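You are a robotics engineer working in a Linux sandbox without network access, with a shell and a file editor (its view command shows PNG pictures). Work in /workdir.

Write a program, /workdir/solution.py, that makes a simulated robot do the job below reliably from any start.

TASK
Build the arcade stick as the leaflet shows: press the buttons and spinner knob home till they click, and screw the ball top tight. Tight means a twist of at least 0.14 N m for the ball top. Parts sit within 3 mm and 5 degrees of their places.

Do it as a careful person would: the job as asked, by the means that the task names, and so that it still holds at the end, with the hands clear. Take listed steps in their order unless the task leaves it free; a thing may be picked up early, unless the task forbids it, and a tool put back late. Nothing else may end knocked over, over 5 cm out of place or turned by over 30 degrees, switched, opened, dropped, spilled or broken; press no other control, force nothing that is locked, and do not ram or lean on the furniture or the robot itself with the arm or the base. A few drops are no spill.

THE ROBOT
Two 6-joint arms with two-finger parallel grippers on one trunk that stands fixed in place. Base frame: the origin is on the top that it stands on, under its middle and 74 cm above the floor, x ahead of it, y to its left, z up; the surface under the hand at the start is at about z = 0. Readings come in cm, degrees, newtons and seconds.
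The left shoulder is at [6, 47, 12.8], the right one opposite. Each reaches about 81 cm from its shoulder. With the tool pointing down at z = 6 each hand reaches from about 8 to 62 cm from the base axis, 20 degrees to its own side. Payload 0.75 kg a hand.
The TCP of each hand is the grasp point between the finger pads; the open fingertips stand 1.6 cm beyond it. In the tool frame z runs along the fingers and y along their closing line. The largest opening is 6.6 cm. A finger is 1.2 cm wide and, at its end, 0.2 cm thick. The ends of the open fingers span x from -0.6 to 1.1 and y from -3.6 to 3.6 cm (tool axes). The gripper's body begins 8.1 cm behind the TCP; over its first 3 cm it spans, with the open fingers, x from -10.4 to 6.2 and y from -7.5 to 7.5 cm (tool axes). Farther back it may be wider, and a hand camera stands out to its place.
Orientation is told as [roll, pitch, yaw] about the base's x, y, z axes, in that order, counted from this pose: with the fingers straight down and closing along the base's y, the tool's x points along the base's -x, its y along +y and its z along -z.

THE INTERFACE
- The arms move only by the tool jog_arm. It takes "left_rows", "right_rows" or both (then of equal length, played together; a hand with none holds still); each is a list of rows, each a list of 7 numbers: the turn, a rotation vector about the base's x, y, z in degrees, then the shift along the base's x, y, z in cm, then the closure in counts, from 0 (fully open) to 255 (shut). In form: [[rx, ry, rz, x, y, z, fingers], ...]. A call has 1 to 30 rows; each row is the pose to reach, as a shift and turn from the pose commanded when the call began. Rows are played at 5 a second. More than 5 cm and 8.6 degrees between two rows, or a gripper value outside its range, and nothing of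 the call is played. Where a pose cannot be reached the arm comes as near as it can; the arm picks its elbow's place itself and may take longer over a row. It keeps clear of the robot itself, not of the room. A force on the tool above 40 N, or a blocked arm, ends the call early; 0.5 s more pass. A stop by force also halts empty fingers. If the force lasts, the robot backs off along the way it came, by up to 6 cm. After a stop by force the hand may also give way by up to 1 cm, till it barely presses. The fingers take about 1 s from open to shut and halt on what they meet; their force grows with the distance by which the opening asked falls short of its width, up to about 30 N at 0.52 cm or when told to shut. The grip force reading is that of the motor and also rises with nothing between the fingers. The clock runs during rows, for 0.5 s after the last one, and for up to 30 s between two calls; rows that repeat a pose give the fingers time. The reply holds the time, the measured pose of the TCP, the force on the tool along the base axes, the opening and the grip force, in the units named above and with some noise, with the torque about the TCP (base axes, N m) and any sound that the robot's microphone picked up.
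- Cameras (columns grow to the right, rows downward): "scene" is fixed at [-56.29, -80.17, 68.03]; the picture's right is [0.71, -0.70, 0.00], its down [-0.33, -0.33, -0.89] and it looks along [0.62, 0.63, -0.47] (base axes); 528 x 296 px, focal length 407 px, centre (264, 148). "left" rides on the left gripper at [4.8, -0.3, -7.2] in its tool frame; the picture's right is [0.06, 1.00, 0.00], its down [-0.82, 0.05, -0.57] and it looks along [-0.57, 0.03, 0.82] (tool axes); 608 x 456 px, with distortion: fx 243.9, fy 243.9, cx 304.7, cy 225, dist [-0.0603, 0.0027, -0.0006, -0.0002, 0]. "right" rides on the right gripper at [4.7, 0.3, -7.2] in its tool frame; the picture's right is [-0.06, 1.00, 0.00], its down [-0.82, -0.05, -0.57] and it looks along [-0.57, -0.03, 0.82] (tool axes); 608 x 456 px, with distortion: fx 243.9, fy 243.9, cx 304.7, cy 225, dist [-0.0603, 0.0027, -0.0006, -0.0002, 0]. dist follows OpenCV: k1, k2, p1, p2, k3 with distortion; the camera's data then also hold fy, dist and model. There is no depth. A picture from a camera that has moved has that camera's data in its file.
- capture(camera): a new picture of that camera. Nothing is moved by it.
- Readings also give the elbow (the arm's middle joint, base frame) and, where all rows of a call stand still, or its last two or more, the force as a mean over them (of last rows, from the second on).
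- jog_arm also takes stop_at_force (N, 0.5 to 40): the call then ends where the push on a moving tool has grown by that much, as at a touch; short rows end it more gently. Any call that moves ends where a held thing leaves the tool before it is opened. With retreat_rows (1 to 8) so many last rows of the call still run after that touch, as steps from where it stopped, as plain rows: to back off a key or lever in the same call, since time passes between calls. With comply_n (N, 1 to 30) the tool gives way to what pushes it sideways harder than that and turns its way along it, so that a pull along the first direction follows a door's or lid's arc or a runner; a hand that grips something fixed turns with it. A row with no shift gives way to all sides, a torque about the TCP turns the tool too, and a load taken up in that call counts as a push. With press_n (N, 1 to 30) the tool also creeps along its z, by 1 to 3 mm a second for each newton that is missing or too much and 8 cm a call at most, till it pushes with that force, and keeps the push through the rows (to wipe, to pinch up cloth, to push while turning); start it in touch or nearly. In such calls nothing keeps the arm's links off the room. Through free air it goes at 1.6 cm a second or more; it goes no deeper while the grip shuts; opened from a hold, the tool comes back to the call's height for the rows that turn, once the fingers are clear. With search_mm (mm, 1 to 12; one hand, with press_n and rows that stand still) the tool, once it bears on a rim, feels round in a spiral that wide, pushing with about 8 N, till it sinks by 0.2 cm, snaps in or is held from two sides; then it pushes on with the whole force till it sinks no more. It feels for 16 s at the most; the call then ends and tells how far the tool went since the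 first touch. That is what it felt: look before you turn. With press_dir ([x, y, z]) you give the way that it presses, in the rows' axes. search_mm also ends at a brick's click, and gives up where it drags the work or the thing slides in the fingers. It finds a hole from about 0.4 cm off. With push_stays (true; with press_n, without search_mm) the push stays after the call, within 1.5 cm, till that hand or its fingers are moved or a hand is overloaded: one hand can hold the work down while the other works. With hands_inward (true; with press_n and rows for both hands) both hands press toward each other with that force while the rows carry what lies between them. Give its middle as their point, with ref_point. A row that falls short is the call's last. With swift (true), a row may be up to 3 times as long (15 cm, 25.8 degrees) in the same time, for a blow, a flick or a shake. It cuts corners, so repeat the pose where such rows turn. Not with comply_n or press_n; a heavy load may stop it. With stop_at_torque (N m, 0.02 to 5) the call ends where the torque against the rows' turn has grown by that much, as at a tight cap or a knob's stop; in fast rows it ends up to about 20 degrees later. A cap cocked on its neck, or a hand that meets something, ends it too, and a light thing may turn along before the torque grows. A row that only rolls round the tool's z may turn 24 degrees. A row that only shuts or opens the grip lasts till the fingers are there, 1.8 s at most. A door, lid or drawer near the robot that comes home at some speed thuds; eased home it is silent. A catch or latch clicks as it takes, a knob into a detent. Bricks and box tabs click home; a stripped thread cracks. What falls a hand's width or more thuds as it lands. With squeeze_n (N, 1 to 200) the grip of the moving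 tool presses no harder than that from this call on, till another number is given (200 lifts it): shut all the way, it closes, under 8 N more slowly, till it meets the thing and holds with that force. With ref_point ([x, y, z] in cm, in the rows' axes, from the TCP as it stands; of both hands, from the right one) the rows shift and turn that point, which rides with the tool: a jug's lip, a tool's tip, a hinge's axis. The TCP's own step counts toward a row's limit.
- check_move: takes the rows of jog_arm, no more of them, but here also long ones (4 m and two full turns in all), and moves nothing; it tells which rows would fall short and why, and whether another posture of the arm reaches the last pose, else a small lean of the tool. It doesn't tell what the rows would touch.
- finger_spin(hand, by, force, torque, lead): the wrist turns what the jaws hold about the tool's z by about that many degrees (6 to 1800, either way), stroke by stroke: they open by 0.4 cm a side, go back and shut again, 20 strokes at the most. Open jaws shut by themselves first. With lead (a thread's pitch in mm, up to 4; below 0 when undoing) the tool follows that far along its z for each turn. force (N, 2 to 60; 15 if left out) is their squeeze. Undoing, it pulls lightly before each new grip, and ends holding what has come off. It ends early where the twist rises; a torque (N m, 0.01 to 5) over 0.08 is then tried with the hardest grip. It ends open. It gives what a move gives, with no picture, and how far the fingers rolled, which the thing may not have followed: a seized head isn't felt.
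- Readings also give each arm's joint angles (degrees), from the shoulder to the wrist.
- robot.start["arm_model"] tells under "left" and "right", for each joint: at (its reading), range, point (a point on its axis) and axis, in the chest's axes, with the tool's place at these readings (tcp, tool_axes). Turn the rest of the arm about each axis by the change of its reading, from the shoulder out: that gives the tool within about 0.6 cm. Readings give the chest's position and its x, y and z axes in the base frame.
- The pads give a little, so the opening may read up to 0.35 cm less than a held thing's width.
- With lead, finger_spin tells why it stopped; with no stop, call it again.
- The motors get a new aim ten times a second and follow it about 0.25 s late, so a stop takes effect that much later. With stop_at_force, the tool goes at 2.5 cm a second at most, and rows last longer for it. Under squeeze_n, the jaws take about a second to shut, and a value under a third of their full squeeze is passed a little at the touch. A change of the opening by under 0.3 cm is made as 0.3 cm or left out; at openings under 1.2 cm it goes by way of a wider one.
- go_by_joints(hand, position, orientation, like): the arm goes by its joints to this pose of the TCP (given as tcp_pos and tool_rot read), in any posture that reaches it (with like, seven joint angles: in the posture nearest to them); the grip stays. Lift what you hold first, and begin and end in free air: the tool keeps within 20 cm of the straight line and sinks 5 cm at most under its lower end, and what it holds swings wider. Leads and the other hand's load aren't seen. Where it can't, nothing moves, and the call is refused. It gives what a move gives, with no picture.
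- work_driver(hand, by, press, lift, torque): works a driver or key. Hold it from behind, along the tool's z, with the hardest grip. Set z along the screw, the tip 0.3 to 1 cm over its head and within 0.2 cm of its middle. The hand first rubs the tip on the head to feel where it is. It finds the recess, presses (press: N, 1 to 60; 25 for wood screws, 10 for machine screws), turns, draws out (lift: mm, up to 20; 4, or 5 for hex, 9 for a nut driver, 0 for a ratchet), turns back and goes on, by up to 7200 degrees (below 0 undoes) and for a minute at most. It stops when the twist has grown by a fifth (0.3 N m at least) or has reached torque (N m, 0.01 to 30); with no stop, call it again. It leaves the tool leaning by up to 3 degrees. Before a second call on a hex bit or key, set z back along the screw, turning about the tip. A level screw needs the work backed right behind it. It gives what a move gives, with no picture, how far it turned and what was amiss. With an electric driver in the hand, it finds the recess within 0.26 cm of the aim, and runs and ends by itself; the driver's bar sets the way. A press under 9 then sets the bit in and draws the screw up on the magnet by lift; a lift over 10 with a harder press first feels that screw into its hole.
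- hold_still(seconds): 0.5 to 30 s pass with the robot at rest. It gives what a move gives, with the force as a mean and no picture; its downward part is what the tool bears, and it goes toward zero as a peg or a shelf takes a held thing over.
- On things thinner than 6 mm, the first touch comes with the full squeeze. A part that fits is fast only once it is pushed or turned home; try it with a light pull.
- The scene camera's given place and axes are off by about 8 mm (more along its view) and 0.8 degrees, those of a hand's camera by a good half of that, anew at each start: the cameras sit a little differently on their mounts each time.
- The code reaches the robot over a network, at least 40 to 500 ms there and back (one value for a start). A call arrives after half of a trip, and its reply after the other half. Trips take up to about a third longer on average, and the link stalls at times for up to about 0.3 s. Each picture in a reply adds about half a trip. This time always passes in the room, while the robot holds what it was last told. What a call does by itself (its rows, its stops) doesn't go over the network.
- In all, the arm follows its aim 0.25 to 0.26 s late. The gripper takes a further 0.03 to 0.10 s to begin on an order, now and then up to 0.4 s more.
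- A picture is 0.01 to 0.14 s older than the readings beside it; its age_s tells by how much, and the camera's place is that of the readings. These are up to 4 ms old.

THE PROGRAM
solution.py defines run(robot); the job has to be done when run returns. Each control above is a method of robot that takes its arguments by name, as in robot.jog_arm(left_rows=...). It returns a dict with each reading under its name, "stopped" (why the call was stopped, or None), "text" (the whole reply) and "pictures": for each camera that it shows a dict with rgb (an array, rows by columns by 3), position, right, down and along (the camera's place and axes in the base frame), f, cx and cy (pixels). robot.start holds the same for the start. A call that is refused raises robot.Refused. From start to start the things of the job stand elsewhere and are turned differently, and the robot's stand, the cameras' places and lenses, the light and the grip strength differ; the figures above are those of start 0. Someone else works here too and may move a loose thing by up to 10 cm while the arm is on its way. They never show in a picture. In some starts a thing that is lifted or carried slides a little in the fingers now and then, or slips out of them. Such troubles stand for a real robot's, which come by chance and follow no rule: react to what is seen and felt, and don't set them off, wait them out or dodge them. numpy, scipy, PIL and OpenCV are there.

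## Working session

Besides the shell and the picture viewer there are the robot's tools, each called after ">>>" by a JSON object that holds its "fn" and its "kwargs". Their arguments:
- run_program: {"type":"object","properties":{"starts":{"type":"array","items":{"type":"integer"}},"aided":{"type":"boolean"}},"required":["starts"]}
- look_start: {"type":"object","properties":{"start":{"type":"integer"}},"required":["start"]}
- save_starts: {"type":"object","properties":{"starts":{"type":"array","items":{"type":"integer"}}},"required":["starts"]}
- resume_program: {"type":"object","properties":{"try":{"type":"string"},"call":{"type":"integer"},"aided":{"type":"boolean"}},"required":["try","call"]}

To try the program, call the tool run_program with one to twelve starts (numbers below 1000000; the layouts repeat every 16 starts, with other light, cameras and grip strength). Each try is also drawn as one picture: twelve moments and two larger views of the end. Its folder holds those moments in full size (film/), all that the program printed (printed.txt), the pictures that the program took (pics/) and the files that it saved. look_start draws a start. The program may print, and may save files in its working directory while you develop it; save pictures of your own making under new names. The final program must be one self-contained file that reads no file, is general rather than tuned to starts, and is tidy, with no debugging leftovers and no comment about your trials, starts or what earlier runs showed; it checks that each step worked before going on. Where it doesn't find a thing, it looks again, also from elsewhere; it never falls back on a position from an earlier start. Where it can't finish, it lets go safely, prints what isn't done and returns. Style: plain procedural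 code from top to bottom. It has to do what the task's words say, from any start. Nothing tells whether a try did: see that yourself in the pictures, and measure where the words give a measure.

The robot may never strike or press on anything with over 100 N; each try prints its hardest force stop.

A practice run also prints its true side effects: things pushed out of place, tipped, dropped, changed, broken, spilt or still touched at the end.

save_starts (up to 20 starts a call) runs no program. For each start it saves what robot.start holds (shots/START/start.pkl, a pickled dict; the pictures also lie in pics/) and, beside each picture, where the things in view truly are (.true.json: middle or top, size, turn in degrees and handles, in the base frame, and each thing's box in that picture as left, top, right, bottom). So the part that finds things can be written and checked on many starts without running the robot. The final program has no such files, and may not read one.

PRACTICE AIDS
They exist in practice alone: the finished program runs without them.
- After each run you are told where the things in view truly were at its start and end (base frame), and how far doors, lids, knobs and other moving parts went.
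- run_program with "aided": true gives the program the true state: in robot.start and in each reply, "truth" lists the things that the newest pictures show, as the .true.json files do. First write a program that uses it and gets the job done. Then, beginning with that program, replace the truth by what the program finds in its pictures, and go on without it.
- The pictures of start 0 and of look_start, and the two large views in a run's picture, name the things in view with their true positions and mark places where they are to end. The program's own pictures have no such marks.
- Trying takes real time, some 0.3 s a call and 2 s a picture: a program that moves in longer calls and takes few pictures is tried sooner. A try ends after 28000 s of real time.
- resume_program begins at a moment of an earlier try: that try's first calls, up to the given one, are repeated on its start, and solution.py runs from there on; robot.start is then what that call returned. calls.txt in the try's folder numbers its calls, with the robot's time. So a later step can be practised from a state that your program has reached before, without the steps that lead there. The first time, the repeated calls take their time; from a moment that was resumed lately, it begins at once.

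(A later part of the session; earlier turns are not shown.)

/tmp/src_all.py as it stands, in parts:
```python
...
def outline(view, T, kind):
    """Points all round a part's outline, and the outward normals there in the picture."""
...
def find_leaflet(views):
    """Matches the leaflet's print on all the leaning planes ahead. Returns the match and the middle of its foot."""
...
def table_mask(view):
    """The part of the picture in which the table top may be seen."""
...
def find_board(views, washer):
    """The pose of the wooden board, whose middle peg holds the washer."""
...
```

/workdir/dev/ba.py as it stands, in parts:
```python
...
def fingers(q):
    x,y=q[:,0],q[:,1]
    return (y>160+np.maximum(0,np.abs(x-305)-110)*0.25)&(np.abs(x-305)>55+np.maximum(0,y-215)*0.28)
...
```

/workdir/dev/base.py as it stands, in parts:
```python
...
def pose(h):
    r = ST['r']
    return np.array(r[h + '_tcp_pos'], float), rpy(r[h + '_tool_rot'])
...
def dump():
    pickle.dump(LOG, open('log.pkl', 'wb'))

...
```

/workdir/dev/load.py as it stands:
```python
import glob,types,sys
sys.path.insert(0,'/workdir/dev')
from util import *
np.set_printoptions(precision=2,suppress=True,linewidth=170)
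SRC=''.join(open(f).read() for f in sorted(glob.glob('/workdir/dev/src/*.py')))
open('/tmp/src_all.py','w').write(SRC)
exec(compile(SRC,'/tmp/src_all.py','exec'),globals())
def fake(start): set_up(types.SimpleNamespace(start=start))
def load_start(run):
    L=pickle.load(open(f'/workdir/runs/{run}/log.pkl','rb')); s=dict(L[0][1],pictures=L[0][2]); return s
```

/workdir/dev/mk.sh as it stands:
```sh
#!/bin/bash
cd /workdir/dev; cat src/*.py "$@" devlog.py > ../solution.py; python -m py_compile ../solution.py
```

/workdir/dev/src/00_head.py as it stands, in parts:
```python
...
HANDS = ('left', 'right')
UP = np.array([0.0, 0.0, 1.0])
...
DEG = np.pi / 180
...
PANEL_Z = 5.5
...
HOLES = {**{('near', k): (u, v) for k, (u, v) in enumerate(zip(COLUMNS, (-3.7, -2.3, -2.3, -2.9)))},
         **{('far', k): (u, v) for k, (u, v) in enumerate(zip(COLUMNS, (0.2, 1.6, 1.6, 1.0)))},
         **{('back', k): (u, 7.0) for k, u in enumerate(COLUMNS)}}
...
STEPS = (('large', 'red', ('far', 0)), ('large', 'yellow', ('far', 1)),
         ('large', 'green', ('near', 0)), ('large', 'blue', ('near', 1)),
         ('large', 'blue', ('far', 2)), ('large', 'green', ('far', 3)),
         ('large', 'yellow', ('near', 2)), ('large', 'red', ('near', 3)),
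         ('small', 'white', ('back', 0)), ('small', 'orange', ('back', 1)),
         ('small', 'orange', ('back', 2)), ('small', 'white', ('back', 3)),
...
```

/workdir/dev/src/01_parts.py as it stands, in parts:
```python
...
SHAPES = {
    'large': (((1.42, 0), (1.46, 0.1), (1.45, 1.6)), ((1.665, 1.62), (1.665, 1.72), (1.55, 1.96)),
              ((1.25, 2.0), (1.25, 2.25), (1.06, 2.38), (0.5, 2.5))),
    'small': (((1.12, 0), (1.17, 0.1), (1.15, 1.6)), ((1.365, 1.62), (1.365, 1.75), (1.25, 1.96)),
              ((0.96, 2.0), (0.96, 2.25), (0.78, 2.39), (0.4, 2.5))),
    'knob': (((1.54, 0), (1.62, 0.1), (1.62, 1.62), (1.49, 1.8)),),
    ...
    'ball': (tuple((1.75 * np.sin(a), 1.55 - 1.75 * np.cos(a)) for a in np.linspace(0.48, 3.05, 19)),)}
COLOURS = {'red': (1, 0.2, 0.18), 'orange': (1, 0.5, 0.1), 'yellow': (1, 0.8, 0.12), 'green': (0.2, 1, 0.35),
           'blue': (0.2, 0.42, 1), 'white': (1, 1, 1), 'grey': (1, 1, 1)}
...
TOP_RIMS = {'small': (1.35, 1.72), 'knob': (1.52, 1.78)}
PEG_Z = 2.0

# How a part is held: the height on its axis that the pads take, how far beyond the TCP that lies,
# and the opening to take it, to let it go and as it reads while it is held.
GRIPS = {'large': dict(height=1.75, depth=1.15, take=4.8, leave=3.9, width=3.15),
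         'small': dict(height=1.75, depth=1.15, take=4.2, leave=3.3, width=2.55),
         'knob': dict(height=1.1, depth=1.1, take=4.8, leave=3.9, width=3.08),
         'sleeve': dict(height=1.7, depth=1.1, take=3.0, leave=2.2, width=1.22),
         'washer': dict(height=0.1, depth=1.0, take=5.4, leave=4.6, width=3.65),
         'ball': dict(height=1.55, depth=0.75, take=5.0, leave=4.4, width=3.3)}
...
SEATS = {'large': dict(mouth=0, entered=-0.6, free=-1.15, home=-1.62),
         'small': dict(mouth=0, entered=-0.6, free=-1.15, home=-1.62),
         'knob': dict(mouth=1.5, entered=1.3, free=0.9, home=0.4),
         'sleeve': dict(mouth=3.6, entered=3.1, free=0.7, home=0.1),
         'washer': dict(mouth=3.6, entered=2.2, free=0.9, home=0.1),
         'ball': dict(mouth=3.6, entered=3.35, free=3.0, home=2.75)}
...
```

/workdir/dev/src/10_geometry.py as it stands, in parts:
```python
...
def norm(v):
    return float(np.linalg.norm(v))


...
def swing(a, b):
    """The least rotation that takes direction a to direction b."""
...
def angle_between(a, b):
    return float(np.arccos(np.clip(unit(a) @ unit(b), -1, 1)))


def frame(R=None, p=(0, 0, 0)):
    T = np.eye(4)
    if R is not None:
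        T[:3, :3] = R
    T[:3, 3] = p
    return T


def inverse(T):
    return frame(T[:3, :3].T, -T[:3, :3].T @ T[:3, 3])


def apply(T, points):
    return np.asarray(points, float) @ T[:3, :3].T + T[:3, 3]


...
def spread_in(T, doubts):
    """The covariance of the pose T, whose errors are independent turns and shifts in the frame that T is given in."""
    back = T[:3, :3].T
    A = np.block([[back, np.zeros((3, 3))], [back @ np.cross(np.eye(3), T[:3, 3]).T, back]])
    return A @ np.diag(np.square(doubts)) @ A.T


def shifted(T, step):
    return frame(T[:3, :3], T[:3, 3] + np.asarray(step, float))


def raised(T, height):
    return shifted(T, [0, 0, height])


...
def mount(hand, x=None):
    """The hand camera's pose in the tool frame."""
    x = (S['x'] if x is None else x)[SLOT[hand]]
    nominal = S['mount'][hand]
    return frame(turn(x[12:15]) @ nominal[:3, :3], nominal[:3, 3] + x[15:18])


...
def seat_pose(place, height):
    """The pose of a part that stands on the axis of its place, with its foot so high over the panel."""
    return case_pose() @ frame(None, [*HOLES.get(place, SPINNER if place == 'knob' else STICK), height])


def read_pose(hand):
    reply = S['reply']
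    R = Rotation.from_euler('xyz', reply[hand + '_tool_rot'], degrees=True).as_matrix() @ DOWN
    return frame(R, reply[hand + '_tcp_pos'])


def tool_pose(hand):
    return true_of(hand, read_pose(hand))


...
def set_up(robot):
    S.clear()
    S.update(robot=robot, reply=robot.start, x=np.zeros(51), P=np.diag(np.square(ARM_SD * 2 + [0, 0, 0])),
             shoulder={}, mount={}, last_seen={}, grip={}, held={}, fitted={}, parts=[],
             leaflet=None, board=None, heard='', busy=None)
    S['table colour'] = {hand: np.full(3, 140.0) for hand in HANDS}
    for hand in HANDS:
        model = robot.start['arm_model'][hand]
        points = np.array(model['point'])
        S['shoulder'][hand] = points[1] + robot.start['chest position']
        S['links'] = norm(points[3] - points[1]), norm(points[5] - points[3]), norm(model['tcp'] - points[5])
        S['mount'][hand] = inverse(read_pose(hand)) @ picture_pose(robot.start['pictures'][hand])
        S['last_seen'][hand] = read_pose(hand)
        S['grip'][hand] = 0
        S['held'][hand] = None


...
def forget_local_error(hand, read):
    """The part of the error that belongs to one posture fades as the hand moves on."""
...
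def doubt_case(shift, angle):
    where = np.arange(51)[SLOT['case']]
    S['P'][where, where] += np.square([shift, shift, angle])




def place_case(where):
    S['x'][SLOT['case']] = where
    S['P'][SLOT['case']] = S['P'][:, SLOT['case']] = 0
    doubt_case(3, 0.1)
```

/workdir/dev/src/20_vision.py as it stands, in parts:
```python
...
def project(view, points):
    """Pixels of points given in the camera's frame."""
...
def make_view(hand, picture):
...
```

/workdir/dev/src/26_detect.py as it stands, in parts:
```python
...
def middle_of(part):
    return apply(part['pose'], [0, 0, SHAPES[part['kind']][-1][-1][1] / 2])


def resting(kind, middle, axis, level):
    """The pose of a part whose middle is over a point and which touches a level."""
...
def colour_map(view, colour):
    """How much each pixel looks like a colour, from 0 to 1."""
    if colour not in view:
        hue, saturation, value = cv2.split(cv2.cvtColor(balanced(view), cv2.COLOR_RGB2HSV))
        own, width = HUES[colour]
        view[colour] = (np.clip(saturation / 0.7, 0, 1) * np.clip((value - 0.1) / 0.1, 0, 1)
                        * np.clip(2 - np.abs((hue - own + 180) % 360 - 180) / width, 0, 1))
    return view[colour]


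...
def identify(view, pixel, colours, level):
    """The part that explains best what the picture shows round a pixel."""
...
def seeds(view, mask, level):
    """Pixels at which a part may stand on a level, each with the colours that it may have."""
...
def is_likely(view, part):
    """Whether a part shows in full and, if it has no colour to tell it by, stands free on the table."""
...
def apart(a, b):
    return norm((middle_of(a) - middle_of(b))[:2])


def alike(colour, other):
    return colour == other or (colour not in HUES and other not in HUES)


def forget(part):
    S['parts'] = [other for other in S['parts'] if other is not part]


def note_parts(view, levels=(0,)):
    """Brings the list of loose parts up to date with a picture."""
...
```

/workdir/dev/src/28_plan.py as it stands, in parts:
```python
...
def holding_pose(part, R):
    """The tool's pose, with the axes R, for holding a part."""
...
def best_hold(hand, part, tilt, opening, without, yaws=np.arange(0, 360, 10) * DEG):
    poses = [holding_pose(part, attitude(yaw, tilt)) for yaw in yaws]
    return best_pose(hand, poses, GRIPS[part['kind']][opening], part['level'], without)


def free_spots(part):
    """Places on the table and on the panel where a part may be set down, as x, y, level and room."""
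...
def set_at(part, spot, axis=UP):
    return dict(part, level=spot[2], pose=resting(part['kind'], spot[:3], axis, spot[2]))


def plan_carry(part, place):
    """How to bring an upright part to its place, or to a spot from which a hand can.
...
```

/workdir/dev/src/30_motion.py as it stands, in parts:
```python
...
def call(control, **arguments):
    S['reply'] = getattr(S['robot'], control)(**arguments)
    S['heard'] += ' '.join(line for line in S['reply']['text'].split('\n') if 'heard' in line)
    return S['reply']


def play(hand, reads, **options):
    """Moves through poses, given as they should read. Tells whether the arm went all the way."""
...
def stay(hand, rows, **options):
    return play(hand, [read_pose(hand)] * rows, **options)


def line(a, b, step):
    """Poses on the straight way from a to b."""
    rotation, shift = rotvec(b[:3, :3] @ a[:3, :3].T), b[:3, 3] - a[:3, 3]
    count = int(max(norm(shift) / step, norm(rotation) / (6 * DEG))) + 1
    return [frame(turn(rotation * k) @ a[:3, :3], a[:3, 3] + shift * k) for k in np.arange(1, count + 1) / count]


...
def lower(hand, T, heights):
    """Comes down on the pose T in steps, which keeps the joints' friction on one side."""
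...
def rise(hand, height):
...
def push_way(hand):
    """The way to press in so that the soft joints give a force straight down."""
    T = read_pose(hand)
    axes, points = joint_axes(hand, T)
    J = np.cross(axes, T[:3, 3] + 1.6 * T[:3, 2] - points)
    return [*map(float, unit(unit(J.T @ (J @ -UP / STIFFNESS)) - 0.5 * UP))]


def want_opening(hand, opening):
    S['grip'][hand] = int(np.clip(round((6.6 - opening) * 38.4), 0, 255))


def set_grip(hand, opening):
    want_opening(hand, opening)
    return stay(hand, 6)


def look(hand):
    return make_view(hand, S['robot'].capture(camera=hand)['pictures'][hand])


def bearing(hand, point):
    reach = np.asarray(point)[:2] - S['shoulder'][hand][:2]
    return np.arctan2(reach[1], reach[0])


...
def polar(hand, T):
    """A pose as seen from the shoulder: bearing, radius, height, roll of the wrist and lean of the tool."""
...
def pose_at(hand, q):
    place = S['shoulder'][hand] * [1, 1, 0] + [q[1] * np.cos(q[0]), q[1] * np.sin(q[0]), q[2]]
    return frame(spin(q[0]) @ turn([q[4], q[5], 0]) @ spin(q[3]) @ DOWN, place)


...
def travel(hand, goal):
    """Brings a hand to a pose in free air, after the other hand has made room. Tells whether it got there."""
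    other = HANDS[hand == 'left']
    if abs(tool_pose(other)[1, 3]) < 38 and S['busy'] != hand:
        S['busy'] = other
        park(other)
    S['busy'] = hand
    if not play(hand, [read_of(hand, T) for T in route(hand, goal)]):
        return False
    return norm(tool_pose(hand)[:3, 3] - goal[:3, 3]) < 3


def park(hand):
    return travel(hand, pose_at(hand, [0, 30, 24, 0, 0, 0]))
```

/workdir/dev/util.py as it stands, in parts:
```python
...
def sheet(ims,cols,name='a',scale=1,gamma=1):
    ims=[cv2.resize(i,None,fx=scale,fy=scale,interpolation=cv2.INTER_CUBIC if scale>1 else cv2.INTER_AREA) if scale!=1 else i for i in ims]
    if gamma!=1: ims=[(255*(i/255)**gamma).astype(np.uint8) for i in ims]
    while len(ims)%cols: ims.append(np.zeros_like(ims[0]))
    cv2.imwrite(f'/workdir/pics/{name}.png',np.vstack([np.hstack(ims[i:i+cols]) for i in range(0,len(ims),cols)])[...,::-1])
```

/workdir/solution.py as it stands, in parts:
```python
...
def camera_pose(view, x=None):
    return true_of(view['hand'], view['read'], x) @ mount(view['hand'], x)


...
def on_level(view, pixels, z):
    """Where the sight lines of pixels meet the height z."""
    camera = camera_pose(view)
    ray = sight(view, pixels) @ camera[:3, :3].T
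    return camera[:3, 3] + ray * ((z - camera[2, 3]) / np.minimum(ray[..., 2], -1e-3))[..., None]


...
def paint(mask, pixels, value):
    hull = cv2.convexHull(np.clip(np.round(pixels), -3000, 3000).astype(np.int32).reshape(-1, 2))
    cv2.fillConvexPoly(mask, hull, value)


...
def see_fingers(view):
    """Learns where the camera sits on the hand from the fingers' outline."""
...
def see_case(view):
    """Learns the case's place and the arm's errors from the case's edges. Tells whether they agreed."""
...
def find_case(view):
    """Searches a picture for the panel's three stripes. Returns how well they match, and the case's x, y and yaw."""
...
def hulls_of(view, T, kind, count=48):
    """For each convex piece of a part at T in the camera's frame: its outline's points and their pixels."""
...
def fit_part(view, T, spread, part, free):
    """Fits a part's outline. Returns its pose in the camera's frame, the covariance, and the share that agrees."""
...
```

```bash
cd /workdir/dev; python - <<'E'
s=open('src/30_motion.py').read()
s=s.replace('''    other = HANDS[hand == 'left']
    if abs(tool_pose(other)[1, 3]) < 38 and S['busy'] != hand:
        S['busy'] = other
        park(other)
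''','''    if S['busy'] != hand:
        park(S['busy'])
''')
open('src/30_motion.py','w').write(s)
s=open('src/10_geometry.py').read()
s=s.replace("busy=None","busy='right'")
open('src/10_geometry.py','w').write(s)
s=open('src/00_head.py').read()
s=s.replace("\nS = {}","""# Where the left hand looks round from, mirrored for the right: bearing, radius, height, roll and tilt.
SURVEY = ((25, 18, 27, 0, 0), (20, 33, 29, 0, 10), (-15, 42, 29, 0, 10), (-40, 30, 29, 0, 55), (-45, 46, 29, 0, 15),
          (-60, 44, 29, 70, 0), (-65, 44, 29, -70, 0), (-95, 30, 27, 0, 0), (-65, 20, 27, 0, 0), (-25, 26, 27, 0, 0))

S = {}""")
open('src/00_head.py','w').write(s)
E
cat > src/40_look.py <<'E'


# ---------------------------------------------------------------- looking round

def tour(round_number):
    """Pictures from above all of the table. Each round takes them from slightly other places."""
    views = []
    aside, down = ((0, 0), (-12, 0), (10, 0))[round_number % 3]
    for hand, side in zip(HANDS, (1, -1)):
        want_opening(hand, 6.6)
        for azimuth, radius, height, roll, tilt in SURVEY:
            travel(hand, pose_at(hand, [side * (azimuth + aside) * DEG, radius, height, side * roll * DEG, 0, -tilt * DEG]))
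            views.append(look(hand))
    return views


def calibrate(views):
    """Finds the case in a tour's pictures and learns the arms' errors from it. Tells whether it was found."""
    for hand in HANDS:
        for view in [view for view in views if view['hand'] == hand][:4]:
            see_fingers(view)
    central = sorted(views, key=lambda view: norm(on_level(view, np.array([304, 100]), PANEL_Z)[:2] - [30, 0]))
    for view in central[:10]:
        match, where = find_case(view)
        if match > 0.55:
            place_case(where)
            if see_case(view):
                break
    else:
        return False
    waiting = [other for other in central if other is not view]
    for _ in range(2):
        for view in list(waiting):
            forget_local_error(view['hand'], view['read'])
            if see_case(view):
                waiting = [other for other in waiting if other is not view]
    for hand in HANDS:
        forget_local_error(hand, frame())
    return True


def survey(round_number):
    """Finds the case, the leaflet, the loose parts and the peg board anew. Tells whether the case was found."""
    views = tour(round_number)
    if not calibrate(views):
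        return False
    match, leaflet = find_leaflet([view for k, view in enumerate(views) if k % len(SURVEY) in (3, 4)])
    if match > 0.5:
        S['leaflet'] = leaflet
    S['parts'] = []
    for view in views:
        note_parts(view, (0, PANEL_Z) if round_number else (0,))
    washers = [part for part in S['parts'] if part['kind'] == 'washer' and part['level'] == PEG_Z]
    if washers and S['board'] is None:
        S['board'] = find_board(views, max(washers, key=lambda part: part['match'])['pose'])
    return True


def keep_case_in_sight(view):
    """Checks the case's place with a picture, allowing for its having slid a little."""
    if see_case(view):
        return True
    before = S['P'].copy()
    doubt_case(0.7, 2 * DEG)
    if see_case(view):
        return True
    S['P'] = before
    return False


def choose(kind, colour, place):
    """The loose part that is most likely the one asked for."""
    def doubt(part):
        return (part['kind'] != kind) - min(part['votes'], 0.6) + 0.002 * norm(middle_of(part) - seat_pose(place, 0)[:3, 3])
    return min((part for part in S['parts'] if alike(part['colour'], colour)
                and (part['kind'] == kind or part['scale'] < 11)), key=doubt, default=None)


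def look_near(hand, point, colour):
    """Looks from higher up round a point at which a part went missing, until one of its colour turns up."""
    known = [part for part in S['parts'] if alike(part['colour'], colour) and part['votes'] > 0.2]
    want_opening(hand, 6.6)
    radius = norm(point[:2] - S['shoulder'][hand][:2])
    for back, roll in ((6, 0), (2, 60), (2, -60), (14, 0)):
        travel(hand, pose_at(hand, [bearing(hand, point), np.clip(radius - back, 18, 48), 20, roll * DEG, 0, 0]))
        view = look(hand)
        see_case(view)
        note_parts(view, (0, PANEL_Z))
        if any(alike(part['colour'], colour) and part['votes'] > 0.2 and all(apart(part, old) > 2 for old in known)
               for part in S['parts']):
            return
E
cat > src/50_work.py <<'E'


# ---------------------------------------------------------------- taking and putting down

def is_holding(hand):
    part = S['held'][hand]
    return part is not None and S['reply'][hand + '_opening'] > 0.5 * GRIPS[part['kind']]['width']


def held_pose(hand):
    return tool_pose(hand) @ S['held'][hand]['grip']


def see_held(hand):
    """Measures how the held part sits in the fingers. Returns the picture with the part masked, or None."""
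    part, view = S['held'][hand], look(hand)
    whole = np.full_like(view['free'], 255)
    to_camera = inverse(mount(hand))
    fits = []
    for doubts in ((0.02, 0.03, 0.02, 0.15, 0.1, 0.1), (0.05, 0.25, 0.05, 0.3, 0.15, 0.4)):
        spread = spread_in(shifted(part['guess'], [0, 0, -1]), doubts)
        T, _, share = fit_part(view, to_camera @ part['guess'], spread, part, whole)
        fits.append((share, T))
    share, T = fits[fits[1][0] > fits[0][0] + 0.12]
    S['shares'] = fits[0][0], fits[1][0]
    if share < 0.45 or not is_holding(hand):
        return None
    part['grip'] = mount(hand) @ T
    if T is fits[1][1]:
        part['guess'] = part['grip']
    for _, pixels in hulls_of(view, T, part['kind']):
        paint(view['free'], pixels, 0)
    return view


def pick_up(hand, part, T):
    """Takes a part with the tool's axes as in T, after a close look. Tells whether it is in the hand."""
    kind, place = part['kind'], middle_of(part)
    want_opening(hand, GRIPS[kind]['take'])
    if not travel(hand, raised(T, 5)):
        return False
    view = look(hand)
    see_case(view)
    note_parts(view, {0, PANEL_Z if part['level'] == PANEL_Z else 0})
    seen = min((other for other in S['parts'] if alike(other['colour'], part['colour'])),
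               key=lambda other: apart(other, part), default=None)
    if seen is None or apart(seen, part) > 11:
        look_near(hand, place, part['colour'])
        return False
    if seen['scale'] < 11 and apart(seen, part) < 1:
        forget(seen)
    if (seen['kind'] != kind or seen['scale'] < 11 or apart(seen, part) > 2
            or angle_between(seen['pose'][:3, 2], part['pose'][:3, 2]) > 20 * DEG):
        return False
    T = holding_pose(seen, T[:3, :3])
    if not lower(hand, T, (3, 1.6, 0.7, 0.3, 0)):
        rise(hand, 4)
        return False
    set_grip(hand, 0)
    if abs(S['reply'][hand + '_opening'] - GRIPS[kind]['width']) > 0.4:
        set_grip(hand, GRIPS[kind]['take'])
        rise(hand, 4)
        return False
    grip = inverse(tool_pose(hand)) @ seen['pose']
    grip[1, 3] -= apply(grip, [0, 0, GRIPS[kind]['height']])[1]
    forget(seen)
    S['held'][hand] = dict(seen, grip=grip, guess=grip)
    rise(hand, 3)
    return is_holding(hand)


def let_go(hand, opening, level):
    """Opens the fingers and notes the part as loose where it is."""
    part = dict(S['held'][hand], pose=held_pose(hand), level=level, votes=1.0, scale=6)
    set_grip(hand, opening)
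    S['held'][hand] = None
    S['parts'].append(part)
    return part


def set_down(hand, R, spot):
    """Puts the held part on a free spot."""
    part = S['held'][hand]

    def aim():
        turned = R @ part['grip'][:3, :3]
        return frame(R, resting(part['kind'], spot[:3], turned[:, 2], spot[2])[:3, 3] - R @ part['grip'][:3, 3])
    if not travel(hand, raised(aim(), 3.5)):
        return
    view = see_held(hand)
    if view:
        see_case(view)
    if is_holding(hand):
        lower(hand, aim(), (2, 1, 0.5, 0.2, -0.1))
        let_go(hand, GRIPS[part['kind']]['take'], spot[2])
        rise(hand, 4)


# ---------------------------------------------------------------- fitting

def height_and_miss(pose, place):
    """How high a part's foot is over the panel, and how far it is off the axis of its place."""
    away = pose[:3, 3] - seat_pose(place, 0)[:3, 3]
    return away[2], norm(away[:2])


def enter(hand, place, R):
    """Sets the held part into or onto its seat. Tells whether it went in straight."""
    part = S['held'][hand]
    seat = SEATS[part['kind']]

    def aim():
        upright = swing(R @ part['grip'][:3, 2], UP) @ R
        return frame(upright, seat_pose(place, seat['mouth'])[:3, 3] - upright @ part['grip'][:3, 3])

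    def watch():
        view = see_held(hand)
        return view is not None and keep_case_in_sight(view)
    if not (travel(hand, raised(aim(), 3)) and watch() and lower(hand, aim(), (1.8, 1.0)) and watch()
            and lower(hand, aim(), (0.6, 0.35, 0.25))):
        return False
    if part['kind'] == 'washer':
        lower(hand, aim(), (-0.5, -1.3, -2.1, -2.7))
    else:
        stay(hand, 3, press_n=4, search_mm=3)
        doubt_case(0.1, 0.3 * DEG)
    if not watch():
        return False
    height, miss = height_and_miss(held_pose(hand), place)
    S['entered'] = height, miss, angle_between(held_pose(hand)[:3, 2], UP) / DEG
    if height > seat['entered'] or miss > 0.4:
        return False
    if part['kind'] == 'sleeve':
        lower(hand, aim(), np.arange(height - seat['mouth'] - 0.5, -2.8, -0.5))
    return True


def see_seated(hand, part, place):
    """Looks at a part that was let go at its place. Returns its foot's height, or None if it is not there."""
    view = look(hand)
    seat = SEATS[part['kind']]
    whole = view['free'].copy()
    guess = seat_pose(place, (seat['home'] + seat['free']) / 2)
    for _, pixels in hulls_of(view, inverse(camera_pose(view)) @ guess, part['kind']):
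        paint(view['free'], pixels, 0)
    keep_case_in_sight(view)
    guess, camera = seat_pose(place, (seat['home'] + seat['free']) / 2), camera_pose(view)
    spread = np.diag(np.square([0.03, 0.03, 0.001, 0.04, 0.04, 0.3]))
    shape = dict(part, kind=part['kind'] + ' top') if place in HOLES else part
    T, _, share = fit_part(view, inverse(camera) @ guess, spread, shape, whole)
    height, miss = height_and_miss(camera @ T, place)
    S['seated'] = height - seat['home'], miss, share
    return height if share > 0.5 and miss < 0.3 else None


def press_home(hand, part, place, R):
    """Presses a button or the knob with the shut fingertips until it clicks. Tells whether it did."""
    set_grip(hand, 0)
    top = seat_pose(place, SEATS[part['kind']]['free'] + SHAPES[part['kind']][-1][-1][1])[:3, 3]
    lower(hand, frame(R, top - R @ [0.45, 0, 1.6]), (1.6, 0.8, 0.3, 0))
    way = push_way(hand)
    for force in (8, 14, 20, 25, 30, 30):
        if 'snap' in S['heard']:
            break
        stay(hand, 7, press_n=force, press_dir=way)
    stay(hand, 6, press_n=1, press_dir=way)
    doubt_case(0.15, 0.4 * DEG)
    rise(hand, 3)
    set_grip(hand, 4.8)
    return 'snap' in S['heard']


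def screw_tight(hand):
    """Screws the held ball top down until the twist shows that it is tight."""
    for _ in range(5):
        reply = call('finger_spin', hand=hand, by=720, force=15, torque=TIGHT, lead=1.0)
        if 'torque asked' in (reply['stopped'] or ''):
            return True
    return False


def install(hand, place, R):
    """Fits the held part. Tells whether it is home."""
    part = S['held'][hand]
    kind = part['kind']
    S['heard'] = ''
    for _ in range(3):
        if enter(hand, place, R):
            break
        if not is_holding(hand):
            return False
        rise(hand, 2.5)
    else:
        return False
    tight = kind == 'ball' and screw_tight(hand)
    loose = let_go(hand, GRIPS[kind]['leave'], PANEL_Z)
    rise(hand, 3.5)
    if see_seated(hand, part, place) is None:
        return False
    if kind in ('large', 'small', 'knob'):
        if not press_home(hand, part, place, R):
            return False
        see_seated(hand, part, place)
    elif kind == 'ball' and not tight:
        return False
    forget(loose)
    S['fitted'][place] = part
    return True


def free_hand(hand):
    """Puts down what the hand still holds, or looks for what it has lost."""
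    part = S['held'][hand]
    if part and is_holding(hand):
        spots = free_spots(part)
        tilt = np.arcsin(-tool_pose(hand)[2, 0])
        spots = spots[np.argsort(np.linalg.norm(spots[:, :2] - tool_pose(hand)[:2, 3], axis=1) + 3 * spots[:, 2]
                                 - 2 * np.minimum(spots[:, 3], 6))]
        for spot in spots:
            cost, T = best_hold(hand, set_at(part, spot), tilt, 'take', None)
            if cost < 3:
                set_down(hand, T[:3, :3], spot)
                break
    if S['held'][hand] and not is_holding(hand):
        S['held'][hand] = None
        look_near(hand, tool_pose(hand)[:3, 3], part['colour'])


def do_step(kind, colour, place):
    """Fetches and fits one part, trying anew from wherever things stand after a setback."""
    surveys = 0
    for _ in range(14):
        part = choose(kind, colour, place)
        plan = part and plan_carry(part, place)
        if not plan:
            surveys += 1
            if surveys > 3:
                return False
            survey(surveys)
            continue
        hand, take, put, spot = plan
        if pick_up(hand, dict(part, kind=kind), take):
            if spot is not None:
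                set_down(hand, put[:3, :3], spot)
            elif install(hand, place, put[:3, :3]):
                return True
        free_hand(hand)
    return False


def run(robot):
    set_up(robot)
    for hand in HANDS:
        azimuth, radius, height, *turns = polar(hand, read_pose(hand))
        play(hand, line(read_pose(hand), pose_at(hand, [azimuth, min(radius, 40), max(height, 27), *turns]), 3))
    steps = list(STEPS)
    if survey(0) or survey(1):
        while steps and do_step(*steps[0]):
            steps.pop(0)
    park(S['busy'])
    for kind, colour, place in steps:
        print('Not done:', colour, kind, 'at', place)
E
python - <<'E'
s=open('/workdir/dev/src/01_parts.py').read()
s=s.replace("COLOURS = ","SHAPES.update({kind + ' top': SHAPES[kind][1:] for kind in ('large', 'small')})\nCOLOURS = ")
s=s.replace("PEG_Z = 2.0\n","PEG_Z = 2.0\nTIGHT = 0.25\n")
open('/workdir/dev/src/01_parts.py','w').write(s)
E
cat > devlog.py <<'E'
# ---- development logging (not part of the final program)
import pickle, traceback, time, copy
LOG = []
def say(*a):
    with open('say.txt', 'a') as f: print(*a, file=f)
def snapshot(): return copy.deepcopy({k: S[k] for k in S if k not in ('robot', 'reply')})
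class Logged:
    def __init__(self, robot):
        self.robot, self.start, self.Refused, self.n = robot, robot.start, robot.Refused, 0
        self.keep('start', {}, robot.start)
    def keep(self, name, kw, r):
        pics = {c: dict(p, rgb=cv2.imencode('.jpg', p['rgb'], [1, 97, cv2.IMWRITE_JPEG_SAMPLING_FACTOR, cv2.IMWRITE_JPEG_SAMPLING_FACTOR_444])[1]) for c, p in (r.get('pictures') or {}).items()}
        LOG.append((name, kw, {k: v for k, v in r.items() if k != 'pictures'}, pics, pickle.dumps(snapshot()) if name == 'capture' else None))
        extra = [l[:200] for l in r['text'].split('\n') if l and not l.startswith(('left_', 'right_', 'chest', 'time_s', 'truth', 'left ', 'right '))]
        if extra and name not in ('capture', 'start'): say('      ', len(LOG) - 1, name, {k: v for k, v in kw.items() if 'rows' not in k and k != 'press_dir'}, *extra)
    def __getattr__(self, name):
        def f(**kw):
            r = getattr(self.robot, name)(**kw); self.n += 1
            self.keep(name, kw, r)
            return r
        return f
def show(h, tag=''):
    r = S['reply']
    say(len(LOG) - 1, tag, 't', r['time_s'], np.round(tool_pose(h)[:3, 3], 2), 'F', r[h + '_contact_force'], 'open', r[h + '_opening'])
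def truth(name=''):
    src = [l for l in LOG if l[2].get('truth')]
    return [t for t in src[-1][2]['truth'] if name in t['name']] if src else []
def near(p):
    c = sorted([t for t in truth() if t['size'][0] < 5], key=lambda t: norm(np.array(t['centre'][:2]) - p[:2]))
    return (c[0]['name'][:5], c[0]['centre'], c[0]['tilt']) if c else ''
def brief(p): return p and '%s %s %s L%g up%.2f m%.2f s%.0f v%.1f' % (p['colour'], p['kind'], np.round(middle_of(p), 1), p['level'], p['pose'][2, 2], p['match'], p['scale'], p['votes'])
def trace(name, text):
    f = globals()[name]
    def g(*a, **k):
        r = f(*a, **k); t = text(r, *a)
        if t is not None: say(len(LOG) - 1, '%.0fs' % S['reply']['time_s'], name, *t)
        return r
    globals()[name] = g
def tilt_of(T): return round(np.arcsin(-T[2, 0]) / DEG)
trace('survey', lambda r, n: [r, S['x'][48:] * [1, 1, 1 / DEG], None if S['leaflet'] is None else S['leaflet'][:2, 3], None if S['board'] is None else S['board'][:2, 3], *['\n    ' + brief(p) for p in S['parts']]])
trace('choose', lambda r, *a: [a, brief(r)])
trace('plan_carry', lambda r, *a: [r and (r[0], 'tilt', tilt_of(r[1]), 'roll', round(polar(r[0], r[1])[3] / DEG), round(polar(r[0], r[2])[3] / DEG), r[3]), round(S['cost'], 1)])
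trace('pick_up', lambda r, h, p, T: ['OK' if r else 'FAIL', S['reply'][h + '_opening'], brief(S['held'][h]), near(middle_of(p))])
trace('see_held', lambda r, h: ['ok' if r else 'FAIL', np.array(S['shares']), apply(S['held'][h]['grip'], [0, 0, GRIPS[S['held'][h]['kind']]['height']]), 'lean %.1f' % (angle_between(held_pose(h)[:3, 2], UP) / DEG), near(tool_pose(h)[:3, 3])])
trace('keep_case_in_sight', lambda r, v: None if r and v['agree'][1] > .85 * v['agree'][0] else ['ok' if r else 'FAIL', v.get('agree')])
trace('enter', lambda r, *a: ['OK' if r else 'FAIL', np.array(S.pop('entered', 0))])
trace('see_seated', lambda r, h, p, pl: ['OK' if r is not None else 'FAIL', np.array(S['seated']), near(seat_pose(pl, 0)[:3, 3])])
trace('travel', lambda r, h, T: None if r else ['FAIL', h, T[:3, 3], tool_pose(h)[:3, 3]])
trace('press_home', lambda r, *a: ['OK' if r else 'FAIL'])
trace('look_near', lambda r, *a: [a])
trace('do_step', lambda r, *a: ['=====', 'OK' if r else 'FAIL', a])
_run = run
def run(robot):
    np.set_printoptions(precision=2, suppress=True, linewidth=200, legacy='1.25')
    try: _run(Logged(robot))
    except Exception: say(traceback.format_exc()); print(traceback.format_exc()[-600:])
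    pickle.dump(LOG, open('log.pkl', 'wb'))
E
python - <<'E'
s=open('/workdir/dev/src/26_detect.py').read()
s=s.replace('''    if colour not in view:
''','''    if colour not in view:
''')
open('/workdir/dev/src/26_detect.py','w').write(s)
E
./mk.sh; wc ../solution.py; df -h /workdir | tail -1; du -sh ../runs
```

```text
 1645  9929 75889 ../solution.py
/dev/vda        252G  2.6G   79G   4% /
630M	../runs
```

>>> {"fn": "run_program", "kwargs": {"starts": [0], "aided": true}}

```text
start 0: the program ran to its end; ended at 573 s after 200 calls; force stops 0; side effects: none; picture: runs/014_start0/film.png
truly, at the start (base frame, cm): arcade stick case middle [29.8, 2.0, 4.6], turned -90.0 degrees; shaft sleeve middle [27.0, 23.0, 1.3], turned 143.0 degrees; dust washer middle [36.9, 33.2, 2.1], turned -113.0 degrees; large arcade button middle [35.9, -19.2, 1.2], turned -164.0 degrees; large arcade button middle [12.8, -3.4, 1.2], turned 25.0 degrees; large arcade button middle [52.4, -26.3, 1.2], turned 15.0 degrees; large arcade button middle [25.9, -18.9, 1.2], turned 171.0 degrees; large arcade button middle [4.1, -30.6, 1.2], turned -28.0 degrees; large arcade button middle [43.6, 7.7, 1.2], turned 101.0 degrees; large arcade button middle [23.1, -32.0, 1.2], turned 27.0 degrees; large arcade button middle [38.1, -33.2, 1.2], turned 86.0 degrees; small arcade button middle [10.9, 29.5, 1.2], turned -159.0 degrees; small arcade button middle [26.7, 35.3, 1.2], turned -54.0 degrees; small arcade button middle [47.1, 31.3, 1.2], turned -7.0 degrees; small arcade button middle [12.0, 11.3, 1.2], turned -17.0 degrees; spinner knob middle [51.2, 43.3, 0.9], turned 29.0 degrees
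truly, at the end (base frame, cm): arcade stick case middle [29.8, 2.0, 4.6], turned -90.0 degrees; shaft sleeve middle [27.0, 23.0, 1.3], turned 143.0 degrees; dust washer middle [36.9, 33.2, 2.1], turned -113.0 degrees; large arcade button middle [29.2, -23.2, 1.2], turned -169.0 degrees; large arcade button middle [12.8, -3.4, 1.2], turned 25.0 degrees; large arcade button middle [52.4, -26.3, 1.2], turned 15.0 degrees; large arcade button middle [25.9, -18.9, 1.2], turned 171.0 degrees; large arcade button middle [4.1, -30.6, 1.2], turned -28.0 degrees; large arcade button middle [23.1, -32.0, 1.2], turned 27.0 degrees; large arcade button middle [38.1, -33.2, 1.2], turned 86.0 degrees; small arcade button middle [10.9, 29.5, 1.2], turned -159.0 degrees; small arcade button middle [26.7, 35.3, 1.2], turned -54.0 degrees; small arcade button middle [47.1, 31.3, 1.2], turned -7.0 degrees; small arcade button middle [12.0, 11.3, 1.2], turned -17.0 degrees; spinner knob middle [51.2, 43.3, 0.9], turned 29.0 degrees; ball top middle [26.3, 28.3, 1.6], turned 87.0 degrees
Not done: red large at ('far', 0)
Not done: yellow large at ('far', 1)
Not done: green large at ('near', 0)
Not done: blue large at ('near', 1)
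Not done: blue large at ('far', 2)
Not done: green large at ('far', 3)
Not done: yellow large at ('near', 2)
Not done: red large at ('near', 3)
Not done: white small at ('back', 0)
Not done: orange small at ('back', 1)
Not done: orange small at ('back', 2)
Not done: white small at ('back', 3)
Not done: grey knob at knob
Not done: red sleeve at sleeve
Not done: red washer at washer
Not done: red ball at ball
```

```bash
cd /workdir/runs/014_start0; cut -c1-200 say.txt | head -70; wc /workdir/dev/src/*
```

```text
44 99s survey True [ 29.98   2.04 270.36] [50.12  1.47] [36.84 33.34] 
    grey knob [51.  43.5  0.8] L0 up1.00 m0.87 s7 v1.0 
    grey knob [55.3 23.2  0.9] L0 up1.00 m0.59 s5 v0.3 
    white small [12.9 12.7  1.2] L0 up1.00 m0.70 s9 v0.6 
    red large [26.3 28.4  1.2] L0 up1.00 m0.87 s8 v1.0 
    orange small [26.6 35.4  1.3] L0 up1.00 m0.89 s8 v1.0 
    red washer [36.8 33.3  2.1] L2 up1.00 m0.95 s7 v1.0 
    orange small [47.1 31.4  1.2] L0 up1.00 m0.98 s8 v1.0 
    white small [ 47.8 -11.    1.2] L0 up1.00 m0.48 s6 v0.1 
    red sleeve [27.  23.   1.3] L0 up1.00 m0.85 s9 v1.0 
    white small [4.2 2.6 1.3] L0 up1.00 m0.50 s6 v0.2 
    white small [ 5.9 -1.4  1.2] L0 up1.00 m0.55 s6 v0.1 
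    white small [10.8 29.5  1.2] L0 up1.00 m0.89 s9 v1.0 
    yellow large [43.8  7.9  1.2] L0 up1.00 m0.83 s8 v1.0 
    white small [-0.3 -5.2  1.3] L0 up1.00 m0.51 s7 v0.1 
    white small [12.1  9.7  1.3] L0 up1.00 m0.65 s6 v0.5 
    green large [13.1 -3.5  1.2] L0 up1.00 m0.83 s7 v1.0 
    red large [ 36.2 -19.1   1.2] L0 up1.00 m0.86 s9 v1.0 
    green large [ 23.5 -32.    1.2] L0 up1.00 m0.84 s8 v0.3 
    blue large [  4.5 -30.8   1.2] L0 up1.00 m0.88 s10 v0.8 
    white small [ 47.8 -13.9   1.2] L0 up1.00 m0.51 s6 v0.1 
    blue large [ 26.2 -18.8   1.2] L0 up1.00 m0.87 s8 v1.0 
    red large [ 38.5 -33.2   1.2] L0 up1.00 m0.91 s7 v1.0 
    yellow large [ 52.8 -26.1   1.2] L0 up1.00 m0.90 s9 v1.0
44 99s choose ('large', 'red', ('far', 0)) red large [ 36.2 -19.1   1.2] L0 up1.00 m0.86 s9 v1.0
44 99s plan_carry ('right', 'tilt', 14, 'roll', 17, -4, None) 1.2
48 134s look_near ('right', array([ 36.24, -19.06,   1.21]), 'red')
48 134s pick_up FAIL 6.61 None ('large', [29.2, -23.2, 1.2], 0)
48 134s choose ('large', 'red', ('far', 0)) red large [26.3 28.4  1.2] L0 up1.00 m0.87 s8 v1.0
48 134s plan_carry ('left', 'tilt', 0, 'roll', 3, 1, None) 0.1
51 144s pick_up FAIL 4.79 None ('shaft', [27.0, 23.0, 1.3], 0)
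51 144s choose ('large', 'red', ('far', 0)) red large [ 38.5 -33.1   1.2] L0 up1.00 m0.81 s11 v1.0
51 144s plan_carry ('right', 'tilt', 7, 'roll', -3, -4, None) 1.1
54 153s pick_up FAIL 4.79 None ('large', [38.1, -33.2, 1.2], 0)
54 153s choose ('large', 'red', ('far', 0)) red sleeve [27.  23.   1.3] L0 up1.00 m0.85 s9 v1.0
54 153s plan_carry ('left', 'tilt', 0, 'roll', -31, 1, None) 0.3
57 160s pick_up FAIL 4.79 None ('shaft', [27.0, 23.0, 1.3], 0)
57 160s choose ('large', 'red', ('far', 0)) None
98 258s survey True [ 29.96   2.04 270.36] [50.12  1.47] [36.84 33.34] 
    grey knob [61.7 24.4  0.9] L0 up1.00 m0.47 s6 v0.0 
    grey knob [20.  16.2  0.9] L0 up1.00 m0.45 s8 v0.0 
    grey knob [ 4.6 -1.1  0.9] L0 up1.00 m0.48 s6 v0.1 
    white small [10.9 29.4  1.2] L0 up1.00 m0.97 s8 v0.6 
    white small [52.8 22.1  1.3] L0 up1.00 m0.56 s5 v0.1 
    white small [58.7 22.4  1.2] L0 up1.00 m0.66 s5 v0.2 
    grey knob [51.  43.4  0.9] L0 up1.00 m0.75 s8 v1.0 
    red washer [36.8 33.3  2.1] L2 up1.00 m0.95 s7 v1.0 
    orange small [47.1 31.5  1.2] L0 up1.00 m0.97 s6 v1.0 
    orange small [26.6 35.4  1.2] L0 up1.00 m1.00 s8 v1.0 
    grey knob [51.4 19.   0.9] L0 up1.00 m0.52 s5 v0.2 
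    yellow large [43.9  7.9  1.2] L0 up1.00 m0.93 s6 v1.0 
    grey knob [48.3 -8.   0.9] L0 up1.00 m0.45 s5 v0.0 
    white small [49.  -0.2  1.3] L0 up1.00 m0.49 s5 v0.1 
    red sleeve [27.  23.1  1.3] L0 up1.00 m0.83 s10 v1.0 
    red ball [26.4 28.3  1.6] L0 up1.00 m0.85 s7 v1.0 
    grey knob [-1.7 -4.8  0.9] L0 up1.00 m0.60 s7 v0.2 
    white small [ 4.7 -4.   1.2] L0 up1.00 m0.50 s6 v0.1 
    blue large [  4.5 -30.7   1.2] L0 up1.00 m0.81 s9 v0.6 
    white small [12.2  9.7  1.3] L0 up1.00 m0.82 s5 v1.0 
    grey knob [22.1 -8.1  7.1] L5.5 up0.00 m0.77 s11 v0.8 
    grey knob [48.8 -5.1  0.9] L0 up1.00 m0.47 s5 v0.1 
    white small [ 47.  -15.5   1.3] L0 up1.00 m0.55 s5 v0.2 
    grey knob [ 48.1 -11.6   1. ] L0 up1.00 m0.54 s6 v0.2 
    green large [ 23.5 -32.    1.2] L0 up1.00 m0.84 s9 v1.0 
    green large [13.  -3.4  1.2] L0 up1.00 m0.72 s8 v1.0 
    red large [ 38.5 -33.2   1.2] L0 up1.00 m0.89 s7 v1.0 
    blue large [ 26.3 -18.9   1.2] L0 up1.00 m0.90 s7 v1.0 
    yellow large [ 52.8 -26.1   1.2] L0 up1.00 m0.91 s10 v1.0 
    red large [ 29.6 -23.2   1.2] L0 up1.00 m0.99 s7 v1.0
98 258s choose ('large', 'red', ('far', 0)) red large [ 29.6 -23.2   1.2] L0 up1.00 m0.99 s7 v1.0
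   50   458  2822 /workdir/dev/src/00_head.py
   43   396  2883 /workdir/dev/src/01_parts.py
  228   961  7484 /workdir/dev/src/10_geometry.py
  270  1722 12877 /workdir/dev/src/20_vision.py
   56   363  2981 /workdir/dev/src/22_outline.py
   85   487  4123 /workdir/dev/src/24_room.py
  212  1432 11090 /workdir/dev/src/26_detect.py
  143  1197  8379 /workdir/dev/src/28_plan.py
  148   780  5767 /workdir/dev/src/30_motion.py
   91   471  3760 /workdir/dev/src/40_look.py
  262  1140  9714 /workdir/dev/src/50_work.py
 1588  9407 71880 total
```

```bash
cd /workdir/dev; cat >> ik.py <<'E'
_L={}
def rlog(run):
    if run not in _L: _L.clear();_L[run]=pickle.load(open(f'/workdir/runs/{run}/log.pkl','rb'))
    return _L[run]
def at(run,n):
    """State and view at the last capture up to log entry n."""
    L=rlog(run)
    while L[n][0]!='capture': n-=1
    S.clear();S.update(pickle.loads(L[n][4]));k=n
    while 'left_tcp_pos' not in L[k][2] or L[k][0]=='capture': k-=1
    S['reply']=L[k][2];h=L[n][1]['camera'];p=dict(L[n][3][h]);p['rgb']=cv2.imdecode(p['rgb'],1)
    v=make_view(h,p);v['n']=n;v['truth']=L[n][2].get('truth');return v
def caps(run,a=0,b=10**9): return [n for n,l in enumerate(rlog(run)) if l[0]=='capture' and a<=n<=b]
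def brief(p): return p and '%s %s %s L%g up%.2f m%.2f s%.0f' % (p['colour'], p['kind'], np.round(middle_of(p), 1), p['level'], p['pose'][2, 2], p['match'], p['scale'])
def overlay(v,parts=()):
    im=(255*(v['rgb']/255)**.7).astype(np.uint8)
    for p in parts:
        T=inverse(camera_pose(v))@p['pose']
        for q in project(v,apply(T,outline(v,T,p['kind'])[0])): cv2.circle(im,tuple(int(a) for a in q),1,(0,255,0),-1)
    cv2.putText(im,str(v.get('n')),(5,20),0,.7,(255,255,0),2);return im
def pics(run,ns,cols=4,scale=.6): sheet([overlay(at(run,n)) for n in ns],cols,scale=scale)
E
cat > t18.py <<'E'
from ik import *
run='014_start0';ims=[]
for n in caps(run,45,57):
    v=at(run,n);sd=seeds(v,table_mask(v),0);P=[identify(v,px,c,0) for px,c in sd];print(n,camera_pose(v)[:3,3],S['table colour'][v['hand']])
    for p in P: print('   ',brief(p),is_likely(v,p))
    ims.append(overlay(v,P))
sheet(ims,3,scale=.8)
E
python t18.py
```

```text
46 [ 33.57 -24.49  12.93] [123.59 112.8   98.87]
    yellow large [ 51.8 -26.    1.3] L0 up-0.99 m0.45 s18 False
    blue large [ 26.3 -18.9   1.2] L0 up1.00 m0.62 s28 False
    white small [ 39.4 -14.5   1.3] L0 up0.05 m0.39 s15 False
48 [ 29.08 -26.05  25.49] [127.42 115.7  101.42]
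    red large [ 29.5 -23.2   1.3] L0 up1.00 m0.87 s11 True
    red large [ 38.5 -33.1   1.2] L0 up1.00 m0.81 s11 True
    green large [12.9 -3.4  1.2] L0 up1.00 m0.67 s12 True
    blue large [ 26.2 -18.9   1.2] L0 up1.00 m0.60 s11 True
    white small [14.3 -5.   1.2] L0 up1.00 m0.64 s12 False
    white small [ 23.  -14.4   1.3] L0 up0.05 m0.40 s12 False
    grey knob [ 26.7 -19.5   0.9] L0 up1.00 m0.64 s11 False
    white small [ 33.3 -14.    1.3] L0 up1.00 m0.49 s9 False
    white small [ 38.1 -31.1   1.3] L0 up-0.05 m0.59 s11 False
    grey knob [ 39.6 -14.1   0.9] L0 up1.00 m0.45 s8 False
51 [22.31 31.47 15.54] [131.72 124.7  110.4 ]
    red washer [26.8 28.   0.1] L0 up1.00 m0.71 s15 True
    red washer [38.8 33.8  0.1] L0 up1.00 m0.57 s13 False
    orange small [26.7 35.4  1.2] L0 up1.00 m0.90 s20 True
    white small [23.  19.2  1.2] L0 up1.00 m0.33 s16 False
    white small [29.4 27.8  1.3] L0 up0.14 m0.37 s15 False
    white small [34.6 35.4  1.2] L0 up1.00 m0.34 s16 False
    white small [35.7 19.1  1.3] L0 up1.00 m0.41 s11 False
    white small [37.  40.4  1.3] L0 up0.05 m0.36 s16 False
54 [ 33.65 -35.31  13.94] [133.98 121.77 106.6 ]
    red large [ 29.6 -23.2   1.3] L0 up1.00 m0.53 s26 False
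    red washer [ 39.2 -32.9  -0.1] L0 up1.00 m0.93 s17 True
    white small [ 51.6 -27.2   1.4] L0 up0.10 m0.49 s12 False
57 [25.86 28.01 15.45] [143.67 136.31 120.99]
    red washer [26.4 28.4  0.2] L0 up1.00 m0.81 s20 True
    red sleeve [27.  23.1  1.2] L0 up1.00 m0.74 s17 True
    red washer [37.  33.3  1.9] L2 up1.00 m0.79 s25 False
    white small [35.3 26.6  1.2] L0 up1.00 m0.22 s17 False
```

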